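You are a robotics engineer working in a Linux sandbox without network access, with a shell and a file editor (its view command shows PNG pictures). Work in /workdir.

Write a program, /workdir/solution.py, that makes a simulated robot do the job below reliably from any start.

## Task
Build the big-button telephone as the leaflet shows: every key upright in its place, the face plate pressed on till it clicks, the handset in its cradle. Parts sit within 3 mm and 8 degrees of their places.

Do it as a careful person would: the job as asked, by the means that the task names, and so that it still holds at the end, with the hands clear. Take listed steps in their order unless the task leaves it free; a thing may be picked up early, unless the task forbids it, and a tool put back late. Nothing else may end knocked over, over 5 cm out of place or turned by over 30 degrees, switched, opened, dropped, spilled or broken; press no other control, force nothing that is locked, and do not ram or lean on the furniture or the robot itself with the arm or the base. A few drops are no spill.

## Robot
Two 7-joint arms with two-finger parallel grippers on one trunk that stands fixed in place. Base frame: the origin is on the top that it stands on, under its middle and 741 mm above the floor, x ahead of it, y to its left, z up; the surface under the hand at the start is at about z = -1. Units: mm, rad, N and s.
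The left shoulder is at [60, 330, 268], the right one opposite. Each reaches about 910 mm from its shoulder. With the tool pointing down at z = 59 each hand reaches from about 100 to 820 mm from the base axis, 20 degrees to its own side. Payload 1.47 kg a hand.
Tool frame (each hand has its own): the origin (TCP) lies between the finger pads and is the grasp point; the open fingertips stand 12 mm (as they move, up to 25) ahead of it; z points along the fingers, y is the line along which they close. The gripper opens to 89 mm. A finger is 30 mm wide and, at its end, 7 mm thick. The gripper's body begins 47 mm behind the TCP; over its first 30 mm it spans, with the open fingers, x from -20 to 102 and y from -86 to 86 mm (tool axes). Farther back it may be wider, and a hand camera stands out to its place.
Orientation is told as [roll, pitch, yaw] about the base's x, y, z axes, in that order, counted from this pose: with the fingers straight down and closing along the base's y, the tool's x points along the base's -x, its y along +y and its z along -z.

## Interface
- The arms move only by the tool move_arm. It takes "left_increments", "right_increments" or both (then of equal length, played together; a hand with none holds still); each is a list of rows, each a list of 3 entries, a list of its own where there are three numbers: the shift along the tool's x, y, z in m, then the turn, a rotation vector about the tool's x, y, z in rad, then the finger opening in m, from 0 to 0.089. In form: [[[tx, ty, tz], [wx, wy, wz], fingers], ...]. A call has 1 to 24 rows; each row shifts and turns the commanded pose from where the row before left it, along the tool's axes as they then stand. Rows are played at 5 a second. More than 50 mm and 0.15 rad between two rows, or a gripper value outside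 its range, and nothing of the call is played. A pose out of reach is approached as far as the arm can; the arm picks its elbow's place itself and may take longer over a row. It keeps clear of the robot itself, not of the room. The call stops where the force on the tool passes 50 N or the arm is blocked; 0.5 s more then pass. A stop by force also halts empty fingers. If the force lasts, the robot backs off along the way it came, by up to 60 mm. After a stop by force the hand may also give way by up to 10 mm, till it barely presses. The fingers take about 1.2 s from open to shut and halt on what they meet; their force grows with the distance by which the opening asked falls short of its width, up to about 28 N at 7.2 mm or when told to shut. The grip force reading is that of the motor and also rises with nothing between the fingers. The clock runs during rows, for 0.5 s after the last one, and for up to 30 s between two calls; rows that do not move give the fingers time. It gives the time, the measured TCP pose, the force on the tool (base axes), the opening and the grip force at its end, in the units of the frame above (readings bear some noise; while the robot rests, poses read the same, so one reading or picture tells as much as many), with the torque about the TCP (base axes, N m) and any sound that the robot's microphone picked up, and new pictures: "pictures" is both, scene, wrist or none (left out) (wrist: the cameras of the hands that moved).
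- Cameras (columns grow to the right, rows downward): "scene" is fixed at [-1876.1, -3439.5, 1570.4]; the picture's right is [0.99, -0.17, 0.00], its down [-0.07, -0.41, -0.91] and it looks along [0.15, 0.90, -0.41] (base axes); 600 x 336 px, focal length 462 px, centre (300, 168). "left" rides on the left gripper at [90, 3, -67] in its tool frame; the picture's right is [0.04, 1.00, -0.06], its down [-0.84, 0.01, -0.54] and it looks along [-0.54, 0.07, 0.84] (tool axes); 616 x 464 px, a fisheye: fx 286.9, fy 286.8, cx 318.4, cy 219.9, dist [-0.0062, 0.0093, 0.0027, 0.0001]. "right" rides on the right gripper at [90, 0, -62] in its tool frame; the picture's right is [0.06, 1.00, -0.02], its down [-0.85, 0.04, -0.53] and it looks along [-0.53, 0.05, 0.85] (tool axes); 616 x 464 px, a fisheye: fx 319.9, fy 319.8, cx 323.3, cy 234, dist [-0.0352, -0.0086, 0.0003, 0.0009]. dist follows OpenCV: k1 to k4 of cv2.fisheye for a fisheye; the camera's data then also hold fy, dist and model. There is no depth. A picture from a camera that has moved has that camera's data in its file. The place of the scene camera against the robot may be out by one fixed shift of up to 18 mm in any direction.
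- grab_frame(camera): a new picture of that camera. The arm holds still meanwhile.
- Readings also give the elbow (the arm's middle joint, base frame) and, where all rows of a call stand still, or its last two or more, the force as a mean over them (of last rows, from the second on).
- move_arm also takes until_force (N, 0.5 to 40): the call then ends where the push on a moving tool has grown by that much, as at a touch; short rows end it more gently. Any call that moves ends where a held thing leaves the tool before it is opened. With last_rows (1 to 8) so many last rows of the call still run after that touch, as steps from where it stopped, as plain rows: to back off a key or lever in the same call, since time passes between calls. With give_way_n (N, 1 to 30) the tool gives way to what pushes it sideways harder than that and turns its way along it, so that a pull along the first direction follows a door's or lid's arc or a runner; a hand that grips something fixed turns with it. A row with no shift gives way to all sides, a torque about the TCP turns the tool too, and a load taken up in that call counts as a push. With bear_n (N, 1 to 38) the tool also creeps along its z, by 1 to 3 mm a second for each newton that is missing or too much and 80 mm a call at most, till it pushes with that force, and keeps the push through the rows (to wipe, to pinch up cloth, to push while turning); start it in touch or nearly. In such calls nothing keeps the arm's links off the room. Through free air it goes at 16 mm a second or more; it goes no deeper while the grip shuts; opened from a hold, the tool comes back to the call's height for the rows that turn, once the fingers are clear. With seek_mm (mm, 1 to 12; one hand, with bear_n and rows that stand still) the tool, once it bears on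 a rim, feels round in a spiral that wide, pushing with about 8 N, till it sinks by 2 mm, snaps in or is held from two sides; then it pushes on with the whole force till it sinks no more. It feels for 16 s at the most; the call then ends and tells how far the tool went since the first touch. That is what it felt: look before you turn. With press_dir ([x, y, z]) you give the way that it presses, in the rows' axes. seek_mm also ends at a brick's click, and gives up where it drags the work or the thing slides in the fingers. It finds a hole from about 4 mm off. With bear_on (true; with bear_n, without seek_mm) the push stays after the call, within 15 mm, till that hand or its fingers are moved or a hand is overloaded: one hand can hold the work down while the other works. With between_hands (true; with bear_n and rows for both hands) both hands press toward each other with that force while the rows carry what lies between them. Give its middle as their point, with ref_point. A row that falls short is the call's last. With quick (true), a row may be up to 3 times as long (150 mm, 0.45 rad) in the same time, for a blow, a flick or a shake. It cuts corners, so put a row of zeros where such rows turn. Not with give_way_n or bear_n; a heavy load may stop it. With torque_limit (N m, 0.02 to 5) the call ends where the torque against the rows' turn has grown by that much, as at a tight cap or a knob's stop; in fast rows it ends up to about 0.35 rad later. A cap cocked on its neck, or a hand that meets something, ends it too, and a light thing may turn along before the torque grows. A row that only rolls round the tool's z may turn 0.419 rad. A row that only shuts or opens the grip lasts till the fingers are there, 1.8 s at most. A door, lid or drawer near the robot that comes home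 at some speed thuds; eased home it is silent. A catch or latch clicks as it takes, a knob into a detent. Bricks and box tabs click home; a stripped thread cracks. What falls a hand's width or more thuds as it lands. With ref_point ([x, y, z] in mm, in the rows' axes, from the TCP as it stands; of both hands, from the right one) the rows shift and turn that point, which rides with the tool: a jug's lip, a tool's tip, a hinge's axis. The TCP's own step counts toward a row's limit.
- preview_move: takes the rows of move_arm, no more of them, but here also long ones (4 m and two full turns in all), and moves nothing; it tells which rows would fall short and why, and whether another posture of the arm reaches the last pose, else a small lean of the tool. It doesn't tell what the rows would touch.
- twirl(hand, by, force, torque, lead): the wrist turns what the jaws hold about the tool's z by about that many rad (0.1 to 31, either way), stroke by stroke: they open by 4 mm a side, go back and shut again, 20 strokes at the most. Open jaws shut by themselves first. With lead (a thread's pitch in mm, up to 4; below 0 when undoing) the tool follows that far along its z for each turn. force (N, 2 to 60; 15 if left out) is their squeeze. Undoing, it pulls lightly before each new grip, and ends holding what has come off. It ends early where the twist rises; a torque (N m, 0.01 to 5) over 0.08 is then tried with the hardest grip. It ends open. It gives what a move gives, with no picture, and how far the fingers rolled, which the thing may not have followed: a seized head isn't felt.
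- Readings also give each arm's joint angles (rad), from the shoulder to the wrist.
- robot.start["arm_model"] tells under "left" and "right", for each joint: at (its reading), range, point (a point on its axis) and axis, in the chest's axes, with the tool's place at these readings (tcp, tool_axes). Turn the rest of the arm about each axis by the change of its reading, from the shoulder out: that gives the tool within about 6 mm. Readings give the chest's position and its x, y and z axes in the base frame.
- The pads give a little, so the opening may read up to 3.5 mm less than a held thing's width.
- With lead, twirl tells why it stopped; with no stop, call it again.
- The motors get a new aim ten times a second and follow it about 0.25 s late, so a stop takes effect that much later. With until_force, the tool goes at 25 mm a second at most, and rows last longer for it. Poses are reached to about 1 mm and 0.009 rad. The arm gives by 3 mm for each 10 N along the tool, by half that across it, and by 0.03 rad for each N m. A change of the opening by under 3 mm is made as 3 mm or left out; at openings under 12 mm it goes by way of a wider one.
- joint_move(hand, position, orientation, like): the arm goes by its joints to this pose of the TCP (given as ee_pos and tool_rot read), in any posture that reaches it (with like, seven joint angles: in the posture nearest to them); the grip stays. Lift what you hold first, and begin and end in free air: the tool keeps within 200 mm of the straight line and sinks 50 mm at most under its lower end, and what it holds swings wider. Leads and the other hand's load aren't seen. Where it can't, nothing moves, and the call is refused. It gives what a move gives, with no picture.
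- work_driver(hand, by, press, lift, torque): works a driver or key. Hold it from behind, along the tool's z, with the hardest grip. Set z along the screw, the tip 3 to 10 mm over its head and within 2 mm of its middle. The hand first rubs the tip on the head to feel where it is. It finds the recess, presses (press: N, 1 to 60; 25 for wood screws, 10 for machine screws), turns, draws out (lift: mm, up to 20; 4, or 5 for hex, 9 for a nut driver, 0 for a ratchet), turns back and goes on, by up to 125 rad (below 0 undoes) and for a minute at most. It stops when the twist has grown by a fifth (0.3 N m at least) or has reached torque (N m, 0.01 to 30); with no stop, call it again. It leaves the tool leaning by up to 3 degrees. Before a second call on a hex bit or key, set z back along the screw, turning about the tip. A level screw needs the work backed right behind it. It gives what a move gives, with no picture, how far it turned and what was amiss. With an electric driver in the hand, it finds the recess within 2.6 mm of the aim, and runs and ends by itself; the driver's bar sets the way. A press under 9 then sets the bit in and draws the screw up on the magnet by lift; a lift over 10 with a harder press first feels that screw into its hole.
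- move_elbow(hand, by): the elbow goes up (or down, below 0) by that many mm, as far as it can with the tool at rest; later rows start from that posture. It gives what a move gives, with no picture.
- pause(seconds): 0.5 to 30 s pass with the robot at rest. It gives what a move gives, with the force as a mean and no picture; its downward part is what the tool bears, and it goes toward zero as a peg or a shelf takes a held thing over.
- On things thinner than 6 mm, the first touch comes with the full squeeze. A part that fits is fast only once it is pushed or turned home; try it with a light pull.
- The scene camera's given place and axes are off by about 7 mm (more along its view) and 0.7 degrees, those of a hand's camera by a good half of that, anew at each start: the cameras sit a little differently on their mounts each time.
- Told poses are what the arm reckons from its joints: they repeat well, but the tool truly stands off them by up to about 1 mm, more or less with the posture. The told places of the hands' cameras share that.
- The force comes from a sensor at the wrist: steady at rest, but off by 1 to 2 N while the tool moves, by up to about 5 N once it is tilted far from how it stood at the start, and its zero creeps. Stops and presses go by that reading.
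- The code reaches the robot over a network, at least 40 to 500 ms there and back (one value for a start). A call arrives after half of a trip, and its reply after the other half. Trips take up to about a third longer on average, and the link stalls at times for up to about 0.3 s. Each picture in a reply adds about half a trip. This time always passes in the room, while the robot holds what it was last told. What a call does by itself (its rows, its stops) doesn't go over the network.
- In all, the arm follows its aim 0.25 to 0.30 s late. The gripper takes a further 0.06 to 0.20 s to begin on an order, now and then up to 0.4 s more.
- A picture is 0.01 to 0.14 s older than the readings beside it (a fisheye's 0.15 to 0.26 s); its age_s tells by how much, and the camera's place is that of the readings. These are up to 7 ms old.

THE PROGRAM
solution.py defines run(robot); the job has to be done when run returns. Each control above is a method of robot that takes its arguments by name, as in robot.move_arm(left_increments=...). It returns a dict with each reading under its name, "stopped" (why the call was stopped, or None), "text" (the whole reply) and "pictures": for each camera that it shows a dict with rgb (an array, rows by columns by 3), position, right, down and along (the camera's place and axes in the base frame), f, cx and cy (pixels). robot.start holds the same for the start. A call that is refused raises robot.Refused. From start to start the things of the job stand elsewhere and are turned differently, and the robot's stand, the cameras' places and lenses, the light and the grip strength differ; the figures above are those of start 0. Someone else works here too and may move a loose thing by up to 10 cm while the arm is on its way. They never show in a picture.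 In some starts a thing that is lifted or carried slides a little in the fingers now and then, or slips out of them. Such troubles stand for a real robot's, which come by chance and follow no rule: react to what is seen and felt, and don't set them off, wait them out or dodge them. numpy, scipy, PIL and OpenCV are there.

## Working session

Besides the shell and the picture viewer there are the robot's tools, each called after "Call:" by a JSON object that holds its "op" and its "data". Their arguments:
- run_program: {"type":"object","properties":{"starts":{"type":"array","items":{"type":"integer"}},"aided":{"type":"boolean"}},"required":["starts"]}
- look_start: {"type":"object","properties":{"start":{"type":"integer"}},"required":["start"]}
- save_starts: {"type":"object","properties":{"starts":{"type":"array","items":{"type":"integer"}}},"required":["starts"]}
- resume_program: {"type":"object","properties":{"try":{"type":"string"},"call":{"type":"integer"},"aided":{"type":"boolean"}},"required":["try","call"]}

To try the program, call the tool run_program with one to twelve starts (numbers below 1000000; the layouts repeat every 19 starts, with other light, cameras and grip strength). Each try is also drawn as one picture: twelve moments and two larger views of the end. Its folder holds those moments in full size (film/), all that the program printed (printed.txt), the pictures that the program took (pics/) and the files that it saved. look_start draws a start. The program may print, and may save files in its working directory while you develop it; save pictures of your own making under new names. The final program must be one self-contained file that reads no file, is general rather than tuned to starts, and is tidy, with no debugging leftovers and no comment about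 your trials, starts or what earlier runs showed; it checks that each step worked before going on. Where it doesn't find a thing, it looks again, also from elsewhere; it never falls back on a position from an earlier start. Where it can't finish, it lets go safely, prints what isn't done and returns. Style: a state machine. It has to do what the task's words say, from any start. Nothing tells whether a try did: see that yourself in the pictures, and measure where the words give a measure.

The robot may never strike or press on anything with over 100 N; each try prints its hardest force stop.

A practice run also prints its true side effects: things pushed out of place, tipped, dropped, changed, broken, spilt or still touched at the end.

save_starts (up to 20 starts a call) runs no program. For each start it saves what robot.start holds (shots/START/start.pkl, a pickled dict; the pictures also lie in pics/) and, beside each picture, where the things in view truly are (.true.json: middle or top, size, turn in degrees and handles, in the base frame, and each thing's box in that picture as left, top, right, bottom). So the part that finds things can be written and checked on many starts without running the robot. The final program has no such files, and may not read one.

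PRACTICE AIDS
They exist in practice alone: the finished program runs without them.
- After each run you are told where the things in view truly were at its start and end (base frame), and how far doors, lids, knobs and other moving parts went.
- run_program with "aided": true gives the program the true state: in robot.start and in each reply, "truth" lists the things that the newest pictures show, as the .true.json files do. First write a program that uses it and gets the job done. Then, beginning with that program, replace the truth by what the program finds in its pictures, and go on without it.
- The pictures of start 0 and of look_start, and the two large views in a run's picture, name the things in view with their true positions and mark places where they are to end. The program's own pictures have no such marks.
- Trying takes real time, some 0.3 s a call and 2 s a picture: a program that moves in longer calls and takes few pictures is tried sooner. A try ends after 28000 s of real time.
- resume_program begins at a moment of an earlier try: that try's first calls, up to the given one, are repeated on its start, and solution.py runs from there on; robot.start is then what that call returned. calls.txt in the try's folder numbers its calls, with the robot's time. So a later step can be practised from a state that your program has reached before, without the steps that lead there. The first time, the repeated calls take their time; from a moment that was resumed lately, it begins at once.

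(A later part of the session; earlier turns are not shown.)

```bash
cd /workdir && ls -la . src dev runs 2>/dev/null | head -100 && wc -l src/* dev/*
```

```text
.:
total 124
drwxr-xr-x 10 agent agent  4096 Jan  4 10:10 .
drwxr-xr-x 22 root  root   4096 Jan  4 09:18 ..
drwxr-xr-x  2 agent agent  4096 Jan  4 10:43 __pycache__
drwxr-xr-x  2 agent agent  4096 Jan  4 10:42 dev
drwxr-xr-x  2 agent agent  4096 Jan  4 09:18 pics
drwxr-xr-x 12 agent agent  4096 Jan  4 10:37 runs
drwxr-xr-x 31 agent agent  4096 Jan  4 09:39 shots
-rw-r--r--  1 agent agent 80047 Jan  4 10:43 solution.py
drwxr-xr-x  2 agent agent  4096 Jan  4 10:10 src
drwxr-xr-x  3 agent agent  4096 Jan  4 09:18 start0
drwxr-xr-x  2 agent agent  4096 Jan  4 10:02 view

dev:
total 16084
drwxr-xr-x  2 agent agent     4096 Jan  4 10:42 .
drwxr-xr-x 10 agent agent     4096 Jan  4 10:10 ..
-rwxr-xr-x  1 agent agent      270 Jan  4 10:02 build.sh
-rw-r--r--  1 agent agent 16353159 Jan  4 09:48 cal5.pkl
-rw-r--r--  1 agent agent     3369 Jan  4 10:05 dims.py
-rw-r--r--  1 agent agent      500 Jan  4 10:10 ed.py
-rw-r--r--  1 agent agent     2908 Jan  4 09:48 fit0.py
-rw-r--r--  1 agent agent     1167 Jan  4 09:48 fit1.py
-rw-r--r--  1 agent agent     1363 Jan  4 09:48 fit2.py
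-rw-r--r--  1 agent agent     1114 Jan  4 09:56 fit3.py
-rw-r--r--  1 agent agent     1718 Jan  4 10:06 legends.py
-rwxr-xr-x  1 agent agent      237 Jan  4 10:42 log.sh
-rw-r--r--  1 agent agent      530 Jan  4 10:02 m.py
-rw-r--r--  1 agent agent      607 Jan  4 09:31 mont.py
-rw-r--r--  1 agent agent     4928 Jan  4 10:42 off.py
-rwxr-xr-x  1 agent agent     1013 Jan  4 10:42 resume.py
-rw-r--r--  1 agent agent      632 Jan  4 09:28 summ.py
-rw-r--r--  1 agent agent     1280 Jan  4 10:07 t_find.py
-rw-r--r--  1 agent agent      780 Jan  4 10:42 t_replay.py
-rw-r--r--  1 agent agent     4818 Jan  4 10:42 trace.py
-rw-r--r--  1 agent agent     1278 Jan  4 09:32 vis.py
-rw-r--r--  1 agent agent      764 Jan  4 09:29 x1.py
-rw-r--r--  1 agent agent     2219 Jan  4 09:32 x2.py
-rw-r--r--  1 agent agent     1272 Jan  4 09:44 x3.py
-rw-r--r--  1 agent agent     2496 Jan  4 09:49 x4.py
-rw-r--r--  1 agent agent     3435 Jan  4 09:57 x5.py
-rw-r--r--  1 agent agent     2008 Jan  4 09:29 xlib.py

runs:
total 48
drwxr-xr-x 12 agent agent 4096 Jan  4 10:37 .
drwxr-xr-x 10 agent agent 4096 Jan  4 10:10 ..
drwxr-xr-x  3 agent agent 4096 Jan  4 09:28 002_start1
drwxr-xr-x  4 agent agent 4096 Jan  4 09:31 003_start5
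drwxr-xr-x  4 agent agent 4096 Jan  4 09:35 004_start5
drwxr-xr-x  4 agent agent 4096 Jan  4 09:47 006_start5
drwxr-xr-x  4 agent agent 4096 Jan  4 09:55 007_start5
drwxr-xr-x  4 agent agent 4096 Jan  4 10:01 008_start13
drwxr-xr-x  4 agent agent 4096 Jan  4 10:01 008_start7
drwxr-xr-x  4 agent agent 4096 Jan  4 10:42 009_start13
drwxr-xr-x  3 agent agent 4096 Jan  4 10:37 010_start13
drwxr-xr-x  4 agent agent 4096 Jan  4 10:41 011_start13

src:
total 100
drwxr-xr-x  2 agent agent  4096 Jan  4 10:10 .
drwxr-xr-x 10 agent agent  4096 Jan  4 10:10 ..
-rw-r--r--  1 agent agent  4615 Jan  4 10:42 10_geometry.py
-rw-r--r--  1 agent agent  7329 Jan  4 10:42 20_arm.py
-rw-r--r--  1 agent agent 10949 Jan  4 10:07 30_vision.py
-rw-r--r--  1 agent agent  3319 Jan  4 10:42 40_housing.py
-rw-r--r--  1 agent agent 16708 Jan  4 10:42 45_parts.py
-rw-r--r--  1 agent agent  5149 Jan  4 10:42 50_bench.py
-rw-r--r--  1 agent agent  9003 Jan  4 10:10 60_pilot.py
-rw-r--r--  1 agent agent 18157 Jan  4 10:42 70_machine.py
     141 src/10_geometry.py
     164 src/20_arm.py
     208 src/30_vision.py
      66 src/40_housing.py
     264 src/45_parts.py
      98 src/50_bench.py
     165 src/60_pilot.py
     369 src/70_machine.py
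      10 dev/build.sh
   36932 dev/cal5.pkl
      41 dev/dims.py
       8 dev/ed.py
      46 dev/fit0.py
      22 dev/fit1.py
      25 dev/fit2.py
      17 dev/fit3.py
      27 dev/legends.py
       3 dev/log.sh
       6 dev/m.py
       9 dev/mont.py
      72 dev/off.py
      13 dev/resume.py
      11 dev/summ.py
      17 dev/t_find.py
      13 dev/t_replay.py
      65 dev/trace.py
      21 dev/vis.py
      17 dev/x1.py
      42 dev/x2.py
      24 dev/x3.py
      38 dev/x4.py
      50 dev/x5.py
      37 dev/xlib.py
   39041 total
```

```bash
cd /workdir && cat src/10_geometry* src/20_arm*
```

```text
"""Builds the big-button telephone with two arms and their hand cameras.

Lengths are in mm, angles in rad and forces in N. Every part has a frame whose x
points to the right of the finished telephone, y to its far end and z up.
"""
import collections
import enum
import functools
import itertools
import re

import cv2
import numpy as np
from scipy.spatial.transform import Rotation


# --------------------------------------------------------------------------- geometry

UP = np.array([0.0, 0.0, 1.0])
FINGERS_DOWN = np.diag([-1.0, 1.0, -1.0])
norm = np.linalg.norm


def turn(vector):
    return Rotation.from_rotvec(vector).as_matrix()


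def turn_vector(matrix):
    return Rotation.from_matrix(matrix).as_rotvec()


def spin(angle):
    c, s = np.cos(angle), np.sin(angle)
    return np.array([[c, -s, 0.0], [s, c, 0.0], [0.0, 0.0, 1.0]])


def wrap(angle):
    return (angle + np.pi) % (2 * np.pi) - np.pi


def lean_and_yaw(matrix):
    """Splits a rotation into a spin about the vertical and the lean that follows it."""
    axis = np.array([-matrix[1, 2], matrix[0, 2], 0.0])
    lean = axis / max(norm(axis), 1e-9) * np.arctan2(norm(axis), matrix[2, 2])
    level = turn(-lean) @ matrix
    return lean, np.arctan2(level[1, 0], level[0, 0])


class Pose:
    """A place p with axes R."""

    def __init__(self, p=(0.0, 0.0, 0.0), R=np.eye(3)):
        self.p, self.R = np.array(p, float), np.array(R, float)

    def __matmul__(self, other):
        return Pose(self.p + self.R @ other.p, self.R @ other.R)

    def __call__(self, points):
        return np.asarray(points) @ self.R.T + self.p

    def __repr__(self):
        x, y, z = self.p
        return f"({x:.1f}, {y:.1f}, {z:.1f}) yaw {np.degrees(self.yaw):.1f} tilt {np.degrees(self.tilt):.1f}"

    def local(self, points):
        return (np.asarray(points) - self.p) @ self.R

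    def inverse(self):
        return Pose(-self.p @ self.R, self.R.T)

    def moved(self, shift, rotation=(0.0, 0.0, 0.0)):
        """Shifted, and turned about its own origin, along the outer axes."""
        return Pose(self.p + shift, turn(rotation) @ self.R)

    def raised(self, height):
        return Pose(self.p + height * UP, self.R)

    def at_height(self, z):
        return self.raised(z - self.p[2])

    @property
    def yaw(self):
        return lean_and_yaw(self.R)[1]

    @property
    def tilt(self):
        return np.arccos(np.clip(self.R[2, 2], -1, 1))


class Box:
    """A block that spans from corner `low` to corner `high` in the frame `pose`."""

    def __init__(self, low, high, pose=Pose()):
        low, high = np.array(low, float), np.array(high, float)
        self.pose, self.half = pose @ Pose((low + high) / 2), abs(high - low) / 2

    def placed(self, pose):
        return Box(-self.half, self.half, pose @ self.pose)

    def distance(self, points):
        """Distance to the surface, below zero inside."""
        excess = abs(self.pose.local(points)) - self.half
        return norm(np.maximum(excess, 0), axis=-1) + np.minimum(excess.max(-1), 0)

    @property
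    def corners(self):
        return self.pose(self.half * list(itertools.product((-1, 1), repeat=3)))

    def surface(self, spacing):
        axes = [np.linspace(-h, h, int(np.ceil(2 * h / spacing)) + 1) for h in self.half]
        grid = np.stack(np.meshgrid(*axes), -1).reshape(-1, 3)
        return self.pose(grid[(abs(grid) > self.half - 1e-6).any(1)])

    def hides(self, eye, points, margin=0.0):
        """Tells for each point whether the block stands between it and the eye."""
        origin = self.pose.local(eye)
        ray = self.pose.local(points) - origin + 1e-9
        a, b = (-self.half - margin - origin) / ray, (self.half + margin - origin) / ray
        enters, leaves = np.minimum(a, b).max(-1), np.maximum(a, b).min(-1)
        return (enters < leaves) & (enters < 1) & (leaves > 0)


class Post:
    """An upright cylinder."""

    def __init__(self, centre, radius, bottom, top):
        self.centre, self.radius, self.bottom, self.top = np.array(centre[:2], float), radius, bottom, top

    def distance(self, points):
        aside = norm(points[..., :2] - self.centre, axis=-1) - self.radius
        beyond = np.maximum(self.bottom - points[..., 2], points[..., 2] - self.top)
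        return np.hypot(np.maximum(aside, 0), np.maximum(beyond, 0)) + np.minimum(np.maximum(aside, beyond), 0)


def clearance(points, obstacles):
    return min((obstacle.distance(points).min() for obstacle in obstacles), default=np.inf)


class Setback(Exception):
    """A step did not work out; the state machine decides how to go on."""


# --------------------------------------------------------------------------- arms

WIDE_OPEN = 89.0
ROWS_A_CALL = 24
TWIST_LIMIT, EASY_TWIST = np.radians(186), np.radians(172)
WRIST_REACH = (150.0, 640.0)


def tip_length(opening):
    """How far the fingertips stand ahead of the TCP; they swing on 55 mm links."""
    return np.sqrt(55.0 ** 2 - (opening / 2 - 9.0) ** 2) - 30.3


def finger_blocks(opening):
    tip, inner = tip_length(opening), opening / 2
    return [block for side in (1, -1) for block in (
        Box((-15, side * inner, tip - 46), (15, side * (inner + 7), tip)),
        Box((-8, side * inner, tip - 46), (8, side * (inner + 16), tip - 16)))]


def hand_blocks(opening):
    """The finger links, the gripper's body, the wrist and the camera."""
    tip, inner = tip_length(opening), opening / 2
    links = [block for side in (1, -1) for block in (
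        Box((-16, side * inner, -50), (18, side * (inner + 26), tip - 32)),
        Box((-16, side * 10, -70), (18, side * (inner / 2 + 64), tip - 52)))]
    return links + [Box((-28, -60, -150), (28, 60, -47)), Box((-42, -42, -290), (42, 42, -150)),
                    Box((70, -18, -95), (106, 18, -47))]


class Arm:
    """One arm: keeps track of its commanded pose and turns poses into rows."""

    def __init__(self, robot, side):
        self.robot, self.side = robot, side
        self.outward = 1 if side == "left" else -1
        self.shoulder = np.add(robot.start["chest position"], robot.start["arm_model"][side]["point"][1])
        self.reply = robot.start
        self.aim = self.pose
        self.opening = min(self.width + 0.2, WIDE_OPEN)
        self.mount_error = Pose()
        self.clicked = False
        self.camera_in_tool = self.pose.inverse() @ View(self).camera

    def reading(self, name):
        return np.array(self.reply[f"{self.side}_{name}"], float)

    @property
    def pose(self):
        axes = Rotation.from_euler("xyz", self.reading("tool_rot")).as_matrix() @ FINGERS_DOWN
        return Pose(self.reading("ee_pos"), axes)

    @property
    def width(self):
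        return float(self.reading("gripper_width"))

    @property
    def force(self):
        return self.reading("contact_force")

    def wrist(self, pose):
        return pose((0.0, 0.0, -247.0))

    def heading(self, pose):
        x, y, _ = self.wrist(pose) - self.shoulder
        return np.arctan2(y, x)

    def reach_margin(self, pose):
        """How far the wrist joint is from the nearest and the farthest that it can go."""
        span = pose.R.T @ (self.wrist(pose) - self.shoulder)
        distance = np.hypot(norm(span[:2]) - 76.0, span[2])
        return min(distance - WRIST_REACH[0], WRIST_REACH[1] - distance)

    def twist(self, pose):
        """The last joint's turn for this pose, 0 with the camera on the side away from the shoulder."""
        return wrap(lean_and_yaw(pose.R @ FINGERS_DOWN)[1] - self.heading(pose) + np.pi)

    def twist_now(self):
        joint = self.outward * self.reading("joint angles")[6]
        return joint + wrap(self.twist(self.aim) - joint)

    def twist_after(self, twist, pose):
        """The twist at `pose`, reached the short way round if the last joint allows it."""
        nearest = twist + wrap(self.twist(pose) - twist)
        return nearest if abs(nearest) <= TWIST_LIMIT else self.twist(pose)

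    def rows(self, poses):
        rows = []
        for before, after in zip([self.aim] + poses, poses):
            step = before.inverse() @ after
            rows.append([(step.p / 1000).tolist(), turn_vector(step.R).tolist(), self.opening / 1000])
        return rows

    def can_follow(self, poses):
        """Asks the robot whether the arm would get through these poses."""
        picked = np.unique(np.linspace(0, len(poses) - 1, ROWS_A_CALL).round().astype(int))
        try:
            reply = self.robot.preview_move(**{f"{self.side}_increments": self.rows([poses[i] for i in picked])})
        except self.robot.Refused:
            return False
        trace("preview", reply["text"]) if "fall short" in reply["text"] else None  # DEV
        return "fall short" not in reply["text"]

    def play(self, poses, opening=None, settle=0, picture=False, **options):
        """Goes through the poses, one a row, then rests for `settle` rows. Tells why it stopped, if it did."""
        if opening is not None:
            self.opening = float(np.clip(opening, 0, WIDE_OPEN))
        poses = list(poses) or [self.aim]
        poses += [poses[-1]] * max(settle, 2 * picture)
        while poses:
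            now, poses = poses[:ROWS_A_CALL], poses[ROWS_A_CALL:]
            if picture and not poses:
                options["pictures"] = "wrist"
            self.reply = self.robot.move_arm(**{f"{self.side}_increments": self.rows(now)}, **options)
            trace_move(self, now, options)  # DEV
            self.clicked |= bool(re.search("heard:.*(snap|click)", self.reply["text"]))
            if self.reply["stopped"] or "bear_n" in options:
                self.aim = self.pose
                return self.reply["stopped"]
            self.aim = now[-1]
        return None

    def trust_readings(self):
        """In free air the commanded pose lies within the arm's resolution of the measured one."""
        pose = self.pose
        shift = np.clip(0.8 * (self.aim.p - pose.p), -0.7, 0.7)
        rotation = np.clip(0.9 * turn_vector(self.aim.R @ pose.R.T), -0.007, 0.007)
        self.aim = pose.moved(shift, rotation)

    def correction(self, target):
        """The aim that takes up what the tool is off a target by more than the arm's resolution, or None."""
        shift, rotation = (target.p - self.pose.p) * (1, 1, 0), turn_vector(target.R @ self.pose.R.T)
        shift, rotation = shift * (abs(shift) > 0.6), rotation * (abs(rotation) > 0.0055)
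        return self.aim.moved(shift, rotation) if shift.any() or rotation.any() else None

    def line(self, *targets, step=30.0):
        """Poses along straight lines from the commanded pose through the targets."""
        poses = []
        for start, end in zip((self.aim,) + targets, targets):
            shift, rotation = end.p - start.p, turn_vector(end.R @ start.R.T)
            count = int(np.ceil(max(norm(shift) / step, norm(rotation) / 0.145) - 1e-4))
            poses += [start.moved(shift * k / count, rotation * k / count) for k in range(1, count + 1)]
        return poses or [self.aim]

    def go(self, *targets, step=30.0, **options):
        return self.play(self.line(*targets, step=step), **options)

    def grip(self, opening):
        self.play([], opening=opening)

    def raise_elbow(self):
        """Undoes the sideways swing that the elbow takes on near the last joint's limit."""
        if abs(self.reading("joint angles")[4]) > 0.7 and abs(self.reading("joint angles")[2]) > 0.9:
            self.reply = self.robot.move_elbow(hand=self.side, by=300)
            trace_move(self, [self.aim], {"elbow": 1})  # DEV

    def look(self):
        """The newest picture of this hand's camera, taken now unless the last move brought one."""
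        if self.side not in self.reply["pictures"]:
            self.reply = {**self.reply, "pictures": self.robot.grab_frame(camera=self.side)["pictures"]}
        return trace_view(View(self))  # DEV
        return View(self)
```

```bash
cd /workdir && cat src/30_vision* src/40_housing*
```

```text
# --------------------------------------------------------------------------- pictures

class View:
    """One picture of a hand's fisheye camera, with the place that it was taken from."""

    def __init__(self, arm):
        picture = arm.reply["pictures"][arm.side]
        self.arm, self.tool, self.opening = arm, arm.pose, arm.width
        self.rgb = cv2.GaussianBlur(np.asarray(picture["rgb"], np.float32), (0, 0), 0.6)
        self.focal = np.array([picture["f"], picture.get("fy", picture["f"])])
        self.centre = np.array([picture["cx"], picture["cy"]])
        self.distortion = np.array(picture["dist"])
        axes = np.column_stack([picture["right"], picture["down"], picture["along"]])
        self.told = Pose(picture["position"], Rotation.from_matrix(axes).as_matrix())

    @property
    def camera(self):
        return self.told @ self.arm.mount_error

    def project(self, points, camera=None):
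        local = (camera or self.camera).local(points)
        aside = norm(local[..., :2], axis=-1) + 1e-9
        angle = np.arctan2(aside, local[..., 2])
        bent = angle * np.polyval(np.r_[self.distortion[::-1], 1.0], np.minimum(angle, 1.3) ** 2)
        return self.centre + self.focal * local[..., :2] * (bent / aside)[..., None]

    def sees(self, points, blocks=()):
        """Tells for each point whether it is in the picture and hidden by neither the hand nor the blocks."""
        pixels, eye = self.project(points), self.camera.p
        seen = ((pixels > 3) & (pixels < np.array(self.rgb.shape[1::-1]) - 4)).all(-1)
        seen &= norm(pixels - self.centre, axis=-1) < 0.48 * self.rgb.shape[1]
        rays = self.tool.local(points) - self.tool.local(eye)
        near_hand = seen & (rays[..., 0] < -0.55 * rays[..., 2])
        hand = [block.placed(self.tool) for block in finger_blocks(self.opening) + hand_blocks(self.opening)[:-2]]
        seen[near_hand] = ~np.any([block.hides(eye, points[near_hand], 1.0) for block in hand], axis=0)
        for block in blocks:
            seen &= ~block.hides(eye, points)
        return seen

    def sample(self, pixels):
        pixels = pixels.astype(np.float32)
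        return cv2.remap(self.rgb, pixels[..., 0], pixels[..., 1], cv2.INTER_CUBIC, borderMode=cv2.BORDER_REPLICATE)

    def colours(self, points):
        points = np.asarray(points, float)
        return self.sample(self.project(points.reshape(-1, *points.shape[-2:]))).reshape(points.shape)

    def grid_on(self, plane, spacing):
        """Points in a frame's xy plane, as far round the camera as it sees them steeply enough."""
        x, y, height = plane.local(self.camera.p)
        return plane_grid(plane @ Pose((x, y, 0)), 1.15 * height, 1.15 * height, spacing)

    def pixels_per_mm(self, point):
        return self.focal[0] / norm(point - self.camera.p)


def plane_grid(pose, half_x, half_y, spacing):
    """Points in the xy plane of a frame; rows run along its y, columns along its x."""
    x, y = np.meshgrid(*(spacing * np.arange(-round(half / spacing), round(half / spacing) + 1)
                         for half in (half_x, half_y)))
    return pose(np.stack([x, y, np.zeros_like(x)], -1))


# An edge model has a row for each sample: its point, its tangent, a direction across the
# edge, and the change of colour that is expected in that direction (zero for any change).
LIGHTER = np.ones(3) / 3
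DARKER = -LIGHTER
LESS_GREEN = np.array([0.3, -0.8, 0.5])
LESS_BLUE = np.array([0.0, 0.5, -0.8])
ANY_CHANGE = np.zeros(3)


def straight_edge(start, end, across, change, spacing, margin=2.5):
    start, end = np.array(start, float), np.array(end, float)
    length = norm(end - start)
    tangent = (end - start) / length
    along = np.linspace(margin, length - margin, max(3, round(length / spacing)))
    return np.hstack([start + along[:, None] * tangent, np.tile(np.r_[tangent, across, change], (len(along), 1))])


def rectangle_edges(centre, size, change, spacing=5.0):
    """A level rectangle; the change of colour is counted outward."""
    half, sides = np.array([size[0] / 2, size[1] / 2, 0]), []
    for quarter in range(4):
        outward, along, _ = spin(quarter * np.pi / 2).T
        middle = centre + outward * half
        sides.append(straight_edge(middle - along * half, middle + along * half, outward, change, spacing))
    return np.vstack(sides)


def circle_edges(centre, radius, change, count=32):
    angles = np.arange(count) * 2 * np.pi / count
    outward = np.column_stack([np.cos(angles), np.sin(angles), np.zeros(count)])
    return np.hstack([centre + radius * outward, np.cross(UP, outward), outward, np.tile(change, (count, 1))])


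def outline_edges(corners, rounding, eye, change, spacing):
    """The outline, seen from `eye`, of a convex body that reaches `rounding` beyond its corners."""
    rays = corners - eye
    forward = rays.mean(0)
    flat = rays @ np.linalg.svd(forward[None])[2][1:].T * norm(forward) / (rays @ forward)[:, None]
    hull, edges = corners[cv2.convexHull(flat.astype(np.float32), returnPoints=False).ravel()], []
    for start, end in zip(hull, np.roll(hull, 1, axis=0)):
        outward = np.cross(end - start, start - eye)
        outward *= -np.sign(outward @ forward) / norm(outward)
        edges.append(straight_edge(start + rounding * outward, end + rounding * outward, outward, change, spacing, 1.5))
    return np.vstack(edges)


def placed_edges(edges, pose, scale=1.0):
    return np.hstack([pose(scale * edges[:, :3]), edges[:, 3:6] @ pose.R.T, edges[:, 6:9] @ pose.R.T, edges[:, 9:]])


class EdgeMatch:
    """For each sample of an edge model, the likeliest edge within `radius` pixels in a view."""

    def __init__(self, view, camera, edges, radius):
        pixels = view.project(edges[:, :3], camera)
        tangent = view.project(edges[:, :3] + 0.1 * edges[:, 3:6], camera) - pixels
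        across = view.project(edges[:, :3] + 0.1 * edges[:, 6:9], camera) - pixels
        tangent /= norm(tangent, axis=1, keepdims=True) + 1e-12
        self.normal = tangent[:, ::-1] * (-1, 1)
        self.normal *= np.where((self.normal * across).sum(1, keepdims=True) < 0, -1, 1)

        offsets = np.arange(-radius - 1, radius + 1.1, 0.5)
        spots = pixels[:, None] + offsets[:, None] * self.normal[:, None]
        profile = sum(view.sample(spots + k * tangent[:, None]) for k in (-1.2, 0, 1.2)) / 3
        slope = profile[:, 2:] - profile[:, :-2]
        strength = np.where(edges[:, 9:].any(1, keepdims=True), (slope * edges[:, None, 9:]).sum(2),
                            norm(slope, axis=2) / np.sqrt(3) - 0.7)
        before, here, after, offsets = strength[:, :-2], strength[:, 1:-1], strength[:, 2:], offsets[2:-2]
        peaks = (here > 1.5) & (here >= before) & (here >= after)
        best = np.arange(len(edges)), np.argmax(peaks * here * np.exp(-(offsets / radius) ** 2), 1)
        bend = np.minimum(before[best] - 2 * here[best] + after[best], -1e-6)
        offset = offsets[best[1]] + np.clip(0.25 * (before[best] - after[best]) / bend, -0.5, 0.5)
        self.view, self.found, self.pixels = view, peaks[best], pixels + offset[:, None] * self.normal

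    def errors(self, camera, points):
        return ((self.view.project(points, camera) - self.pixels) * self.normal).sum(1)[self.found]


def fit_edges(views, models, arrange, leeway, radii):
    """Finds the unknowns that lay an edge model for each view onto the edges in its picture.

    `arrange(unknowns)` gives the model's pose and scale and each view's camera. `leeway` tells how
    far each unknown may be from zero. Gives the unknowns and each view's share of samples that fit.
    """
    leeway = np.asarray(leeway, float)
    unknowns = np.zeros(len(leeway))

    def errors(values):
        pose, scale, cameras = arrange(values * leeway)
        return [match.errors(camera, pose(scale * model[:, :3]))
                for match, camera, model in zip(matches, cameras, models)]

    for radius in radii:
        pose, scale, cameras = arrange(unknowns * leeway)
        matches = [EdgeMatch(view, camera, placed_edges(model, pose, scale), radius)
                   for view, camera, model in zip(views, cameras, models)]
        error = np.concatenate(errors(unknowns))
        slopes = np.column_stack([(np.concatenate(errors(unknowns + 1e-3 * unit)) - error) / 1e-3
                                  for unit in np.eye(len(leeway))])
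        step = np.zeros(len(leeway))
        for tolerance in np.maximum(radius / np.arange(1.0, 6.0), 0.7):
            weights = 1 / (1 + ((error + slopes @ step) / tolerance) ** 2) ** 2
            step = -np.linalg.solve(slopes.T * weights @ slopes + np.eye(len(leeway)),
                                    slopes.T @ (weights * error) + unknowns)
        unknowns += step
    shares = [np.sum(abs(error) < 0.9) / len(model) for error, model in zip(errors(unknowns), models)]
    return unknowns * leeway, shares


def peaks_of(scores, count, apart):
    """The cells with the highest scores that lie so many cells apart."""
    scores, cells = scores.astype(np.float32), []
    for _ in range(count):
        row, column = np.unravel_index(scores.argmax(), scores.shape)
        cells.append((row, column))
        cv2.circle(scores, (int(column), int(row)), round(apart), -1.0, -1)
    return cells


def find_outlines(view, edges, plane, yaws, spacing, count, scales=(1.0,)):
    """Searches a view for a flat edge model that lies in a frame's xy plane. Gives the likeliest (pose, scale)."""
    grid = view.grid_on(plane, spacing)
    picture = cv2.GaussianBlur(np.log(np.maximum(view.colours(grid), 0) + 25), (0, 0), 0.7)
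    dx, dy = cv2.Sobel(picture, -1, 1, 0, scale=1 / 8), cv2.Sobel(picture, -1, 0, 1, scale=1 / 8)
    weight = view.sees(grid) / ((dx * dx + dy * dy).sum(2) + 0.003)
    fields = [cv2.GaussianBlur((field.sum(2) * weight).astype(np.float32), (0, 0), 0.7)
              for field in (dx * dx - dy * dy, 2 * dx * dy)]

    trials = list(itertools.product(yaws, scales))
    best, best_trial = np.full(grid.shape[:2], -1.0, np.float32), np.zeros(grid.shape[:2], int)
    for index, (yaw, scale) in enumerate(trials):
        model = placed_edges(edges, Pose(R=spin(yaw)), scale / spacing)
        cells = model[:, :2].round().astype(int)
        half, angles, score = abs(cells).max(), 2 * np.arctan2(model[:, 7], model[:, 6]), 0
        for field, values in zip(fields, (np.cos(angles), np.sin(angles))):
            kernel = np.zeros((2 * half + 1, 2 * half + 1), np.float32)
            np.add.at(kernel, (cells[:, 1] + half, cells[:, 0] + half), values / len(model))
            score = score + cv2.filter2D(field, -1, kernel, borderType=cv2.BORDER_CONSTANT)
        best_trial[score > best] = index
        best = np.maximum(best, score)

    found = [(grid[cell], *trials[best_trial[cell]]) for cell in peaks_of(best, count, 12 / spacing)]
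    return [(Pose(point, plane.R @ spin(yaw)), scale) for point, yaw, scale in found]


# --------------------------------------------------------------------------- the housing

class Housing:
    """The telephone's base. Its frame lies in the middle of its deck; sizes are for scale 1."""

    SIZE = np.array([202.0, 188.0, 21.0])
    KEYPAD, KEY_PITCH = np.array([33.7, -33.5, 0.0]), np.array([32.0, 25.0])
    BOARD_POCKET, SPEAKER_RING = np.array([33.7, 54.9, 0.0]), np.array([-67.2, 0.1, 0.0])
    BARE_SPOT, STEM_HEIGHT = (-29.0, -10.0, 0.0), 10.6
    EDGES = np.vstack([
        rectangle_edges(KEYPAD, KEY_PITCH * (3, 4), LIGHTER),
        rectangle_edges(BOARD_POCKET, (107.4, 53.6), LIGHTER),
        rectangle_edges(SPEAKER_RING + (0, 64.4, 0), (47.9, 48.9), LIGHTER, 4.0),
        rectangle_edges(SPEAKER_RING - (0, 64.4, 0), (47.9, 48.9), LIGHTER, 4.0),
        circle_edges(SPEAKER_RING + 3.8 * UP, 17.6, LIGHTER, 20),
        circle_edges(SPEAKER_RING + 3.8 * UP, 20.15, DARKER, 20),
        rectangle_edges(-1.5 * UP, (200.6, 187.4), DARKER, 10.0)])

    def __init__(self, pose, scale):
        self.pose, self.scale = pose, scale

    @classmethod
    def find(cls, view):
        """Searches an overview picture for the housing. Gives None if it does not show."""
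        found = []
        for pose, scale in find_outlines(view, cls.EDGES, Pose().raised(cls.SIZE[2] + 4),
                                         np.radians(np.arange(0, 360, 3.0)), 4.0, 3, (0.94, 0.98, 1.02, 1.06)):
            housing = cls(pose, scale)
            found.append((housing.refit([view], (10, 10, 0.01, 0.1, 0.05), (10, 6, 4, 2)), housing))
        share, housing = max(found, key=lambda entry: entry[0])
        trace("housing", [round(entry[0], 2) for entry in found], housing.pose, housing.scale)  # DEV
        return housing if share > 0.5 else None

    def refit(self, views, leeway, radii, mount_leeway=(0.0, 0.0), blocks=(), least_share=0.0):
        """Fits the place, turn and size of the housing, and the error of the camera's mount, to the views."""
        arm = views[0].arm
        models = [self.EDGES[view.sees(self.pose(self.scale * self.EDGES[:, :3]), blocks)] for view in views]
        if min(map(len, models)) < 50:
            return 0.0

        def arrange(unknowns):
            mount_error = arm.mount_error @ Pose(unknowns[5:8], turn(unknowns[8:]))
            return (self.pose.moved(unknowns[:3], unknowns[3] * UP), self.scale + unknowns[4],
                    [view.told @ mount_error for view in views])

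        unknowns, shares = fit_edges(views, models, arrange, np.r_[leeway, np.repeat(mount_leeway, 3)], radii)
        if min(shares) >= least_share:
            self.pose, self.scale, cameras = arrange(unknowns)
            arm.mount_error = views[0].told.inverse() @ cameras[0]
        return min(shares)

    @property
    def floor(self):
        """The height of the mat that the housing stands on."""
        return self.pose.p[2] - self.scale * self.SIZE[2]

    @property
    def mat(self):
        """The room over and under the mat, whose brackets hold the housing."""
        return Box(self.scale * np.array([-389, -134, -900]), self.scale * np.array([456, 193, 900]), self.pose)

    def spot(self, point):
        """The frame, with the housing's axes, at a point of its drawing."""
        return self.pose @ Pose(self.scale * np.asarray(point))
```

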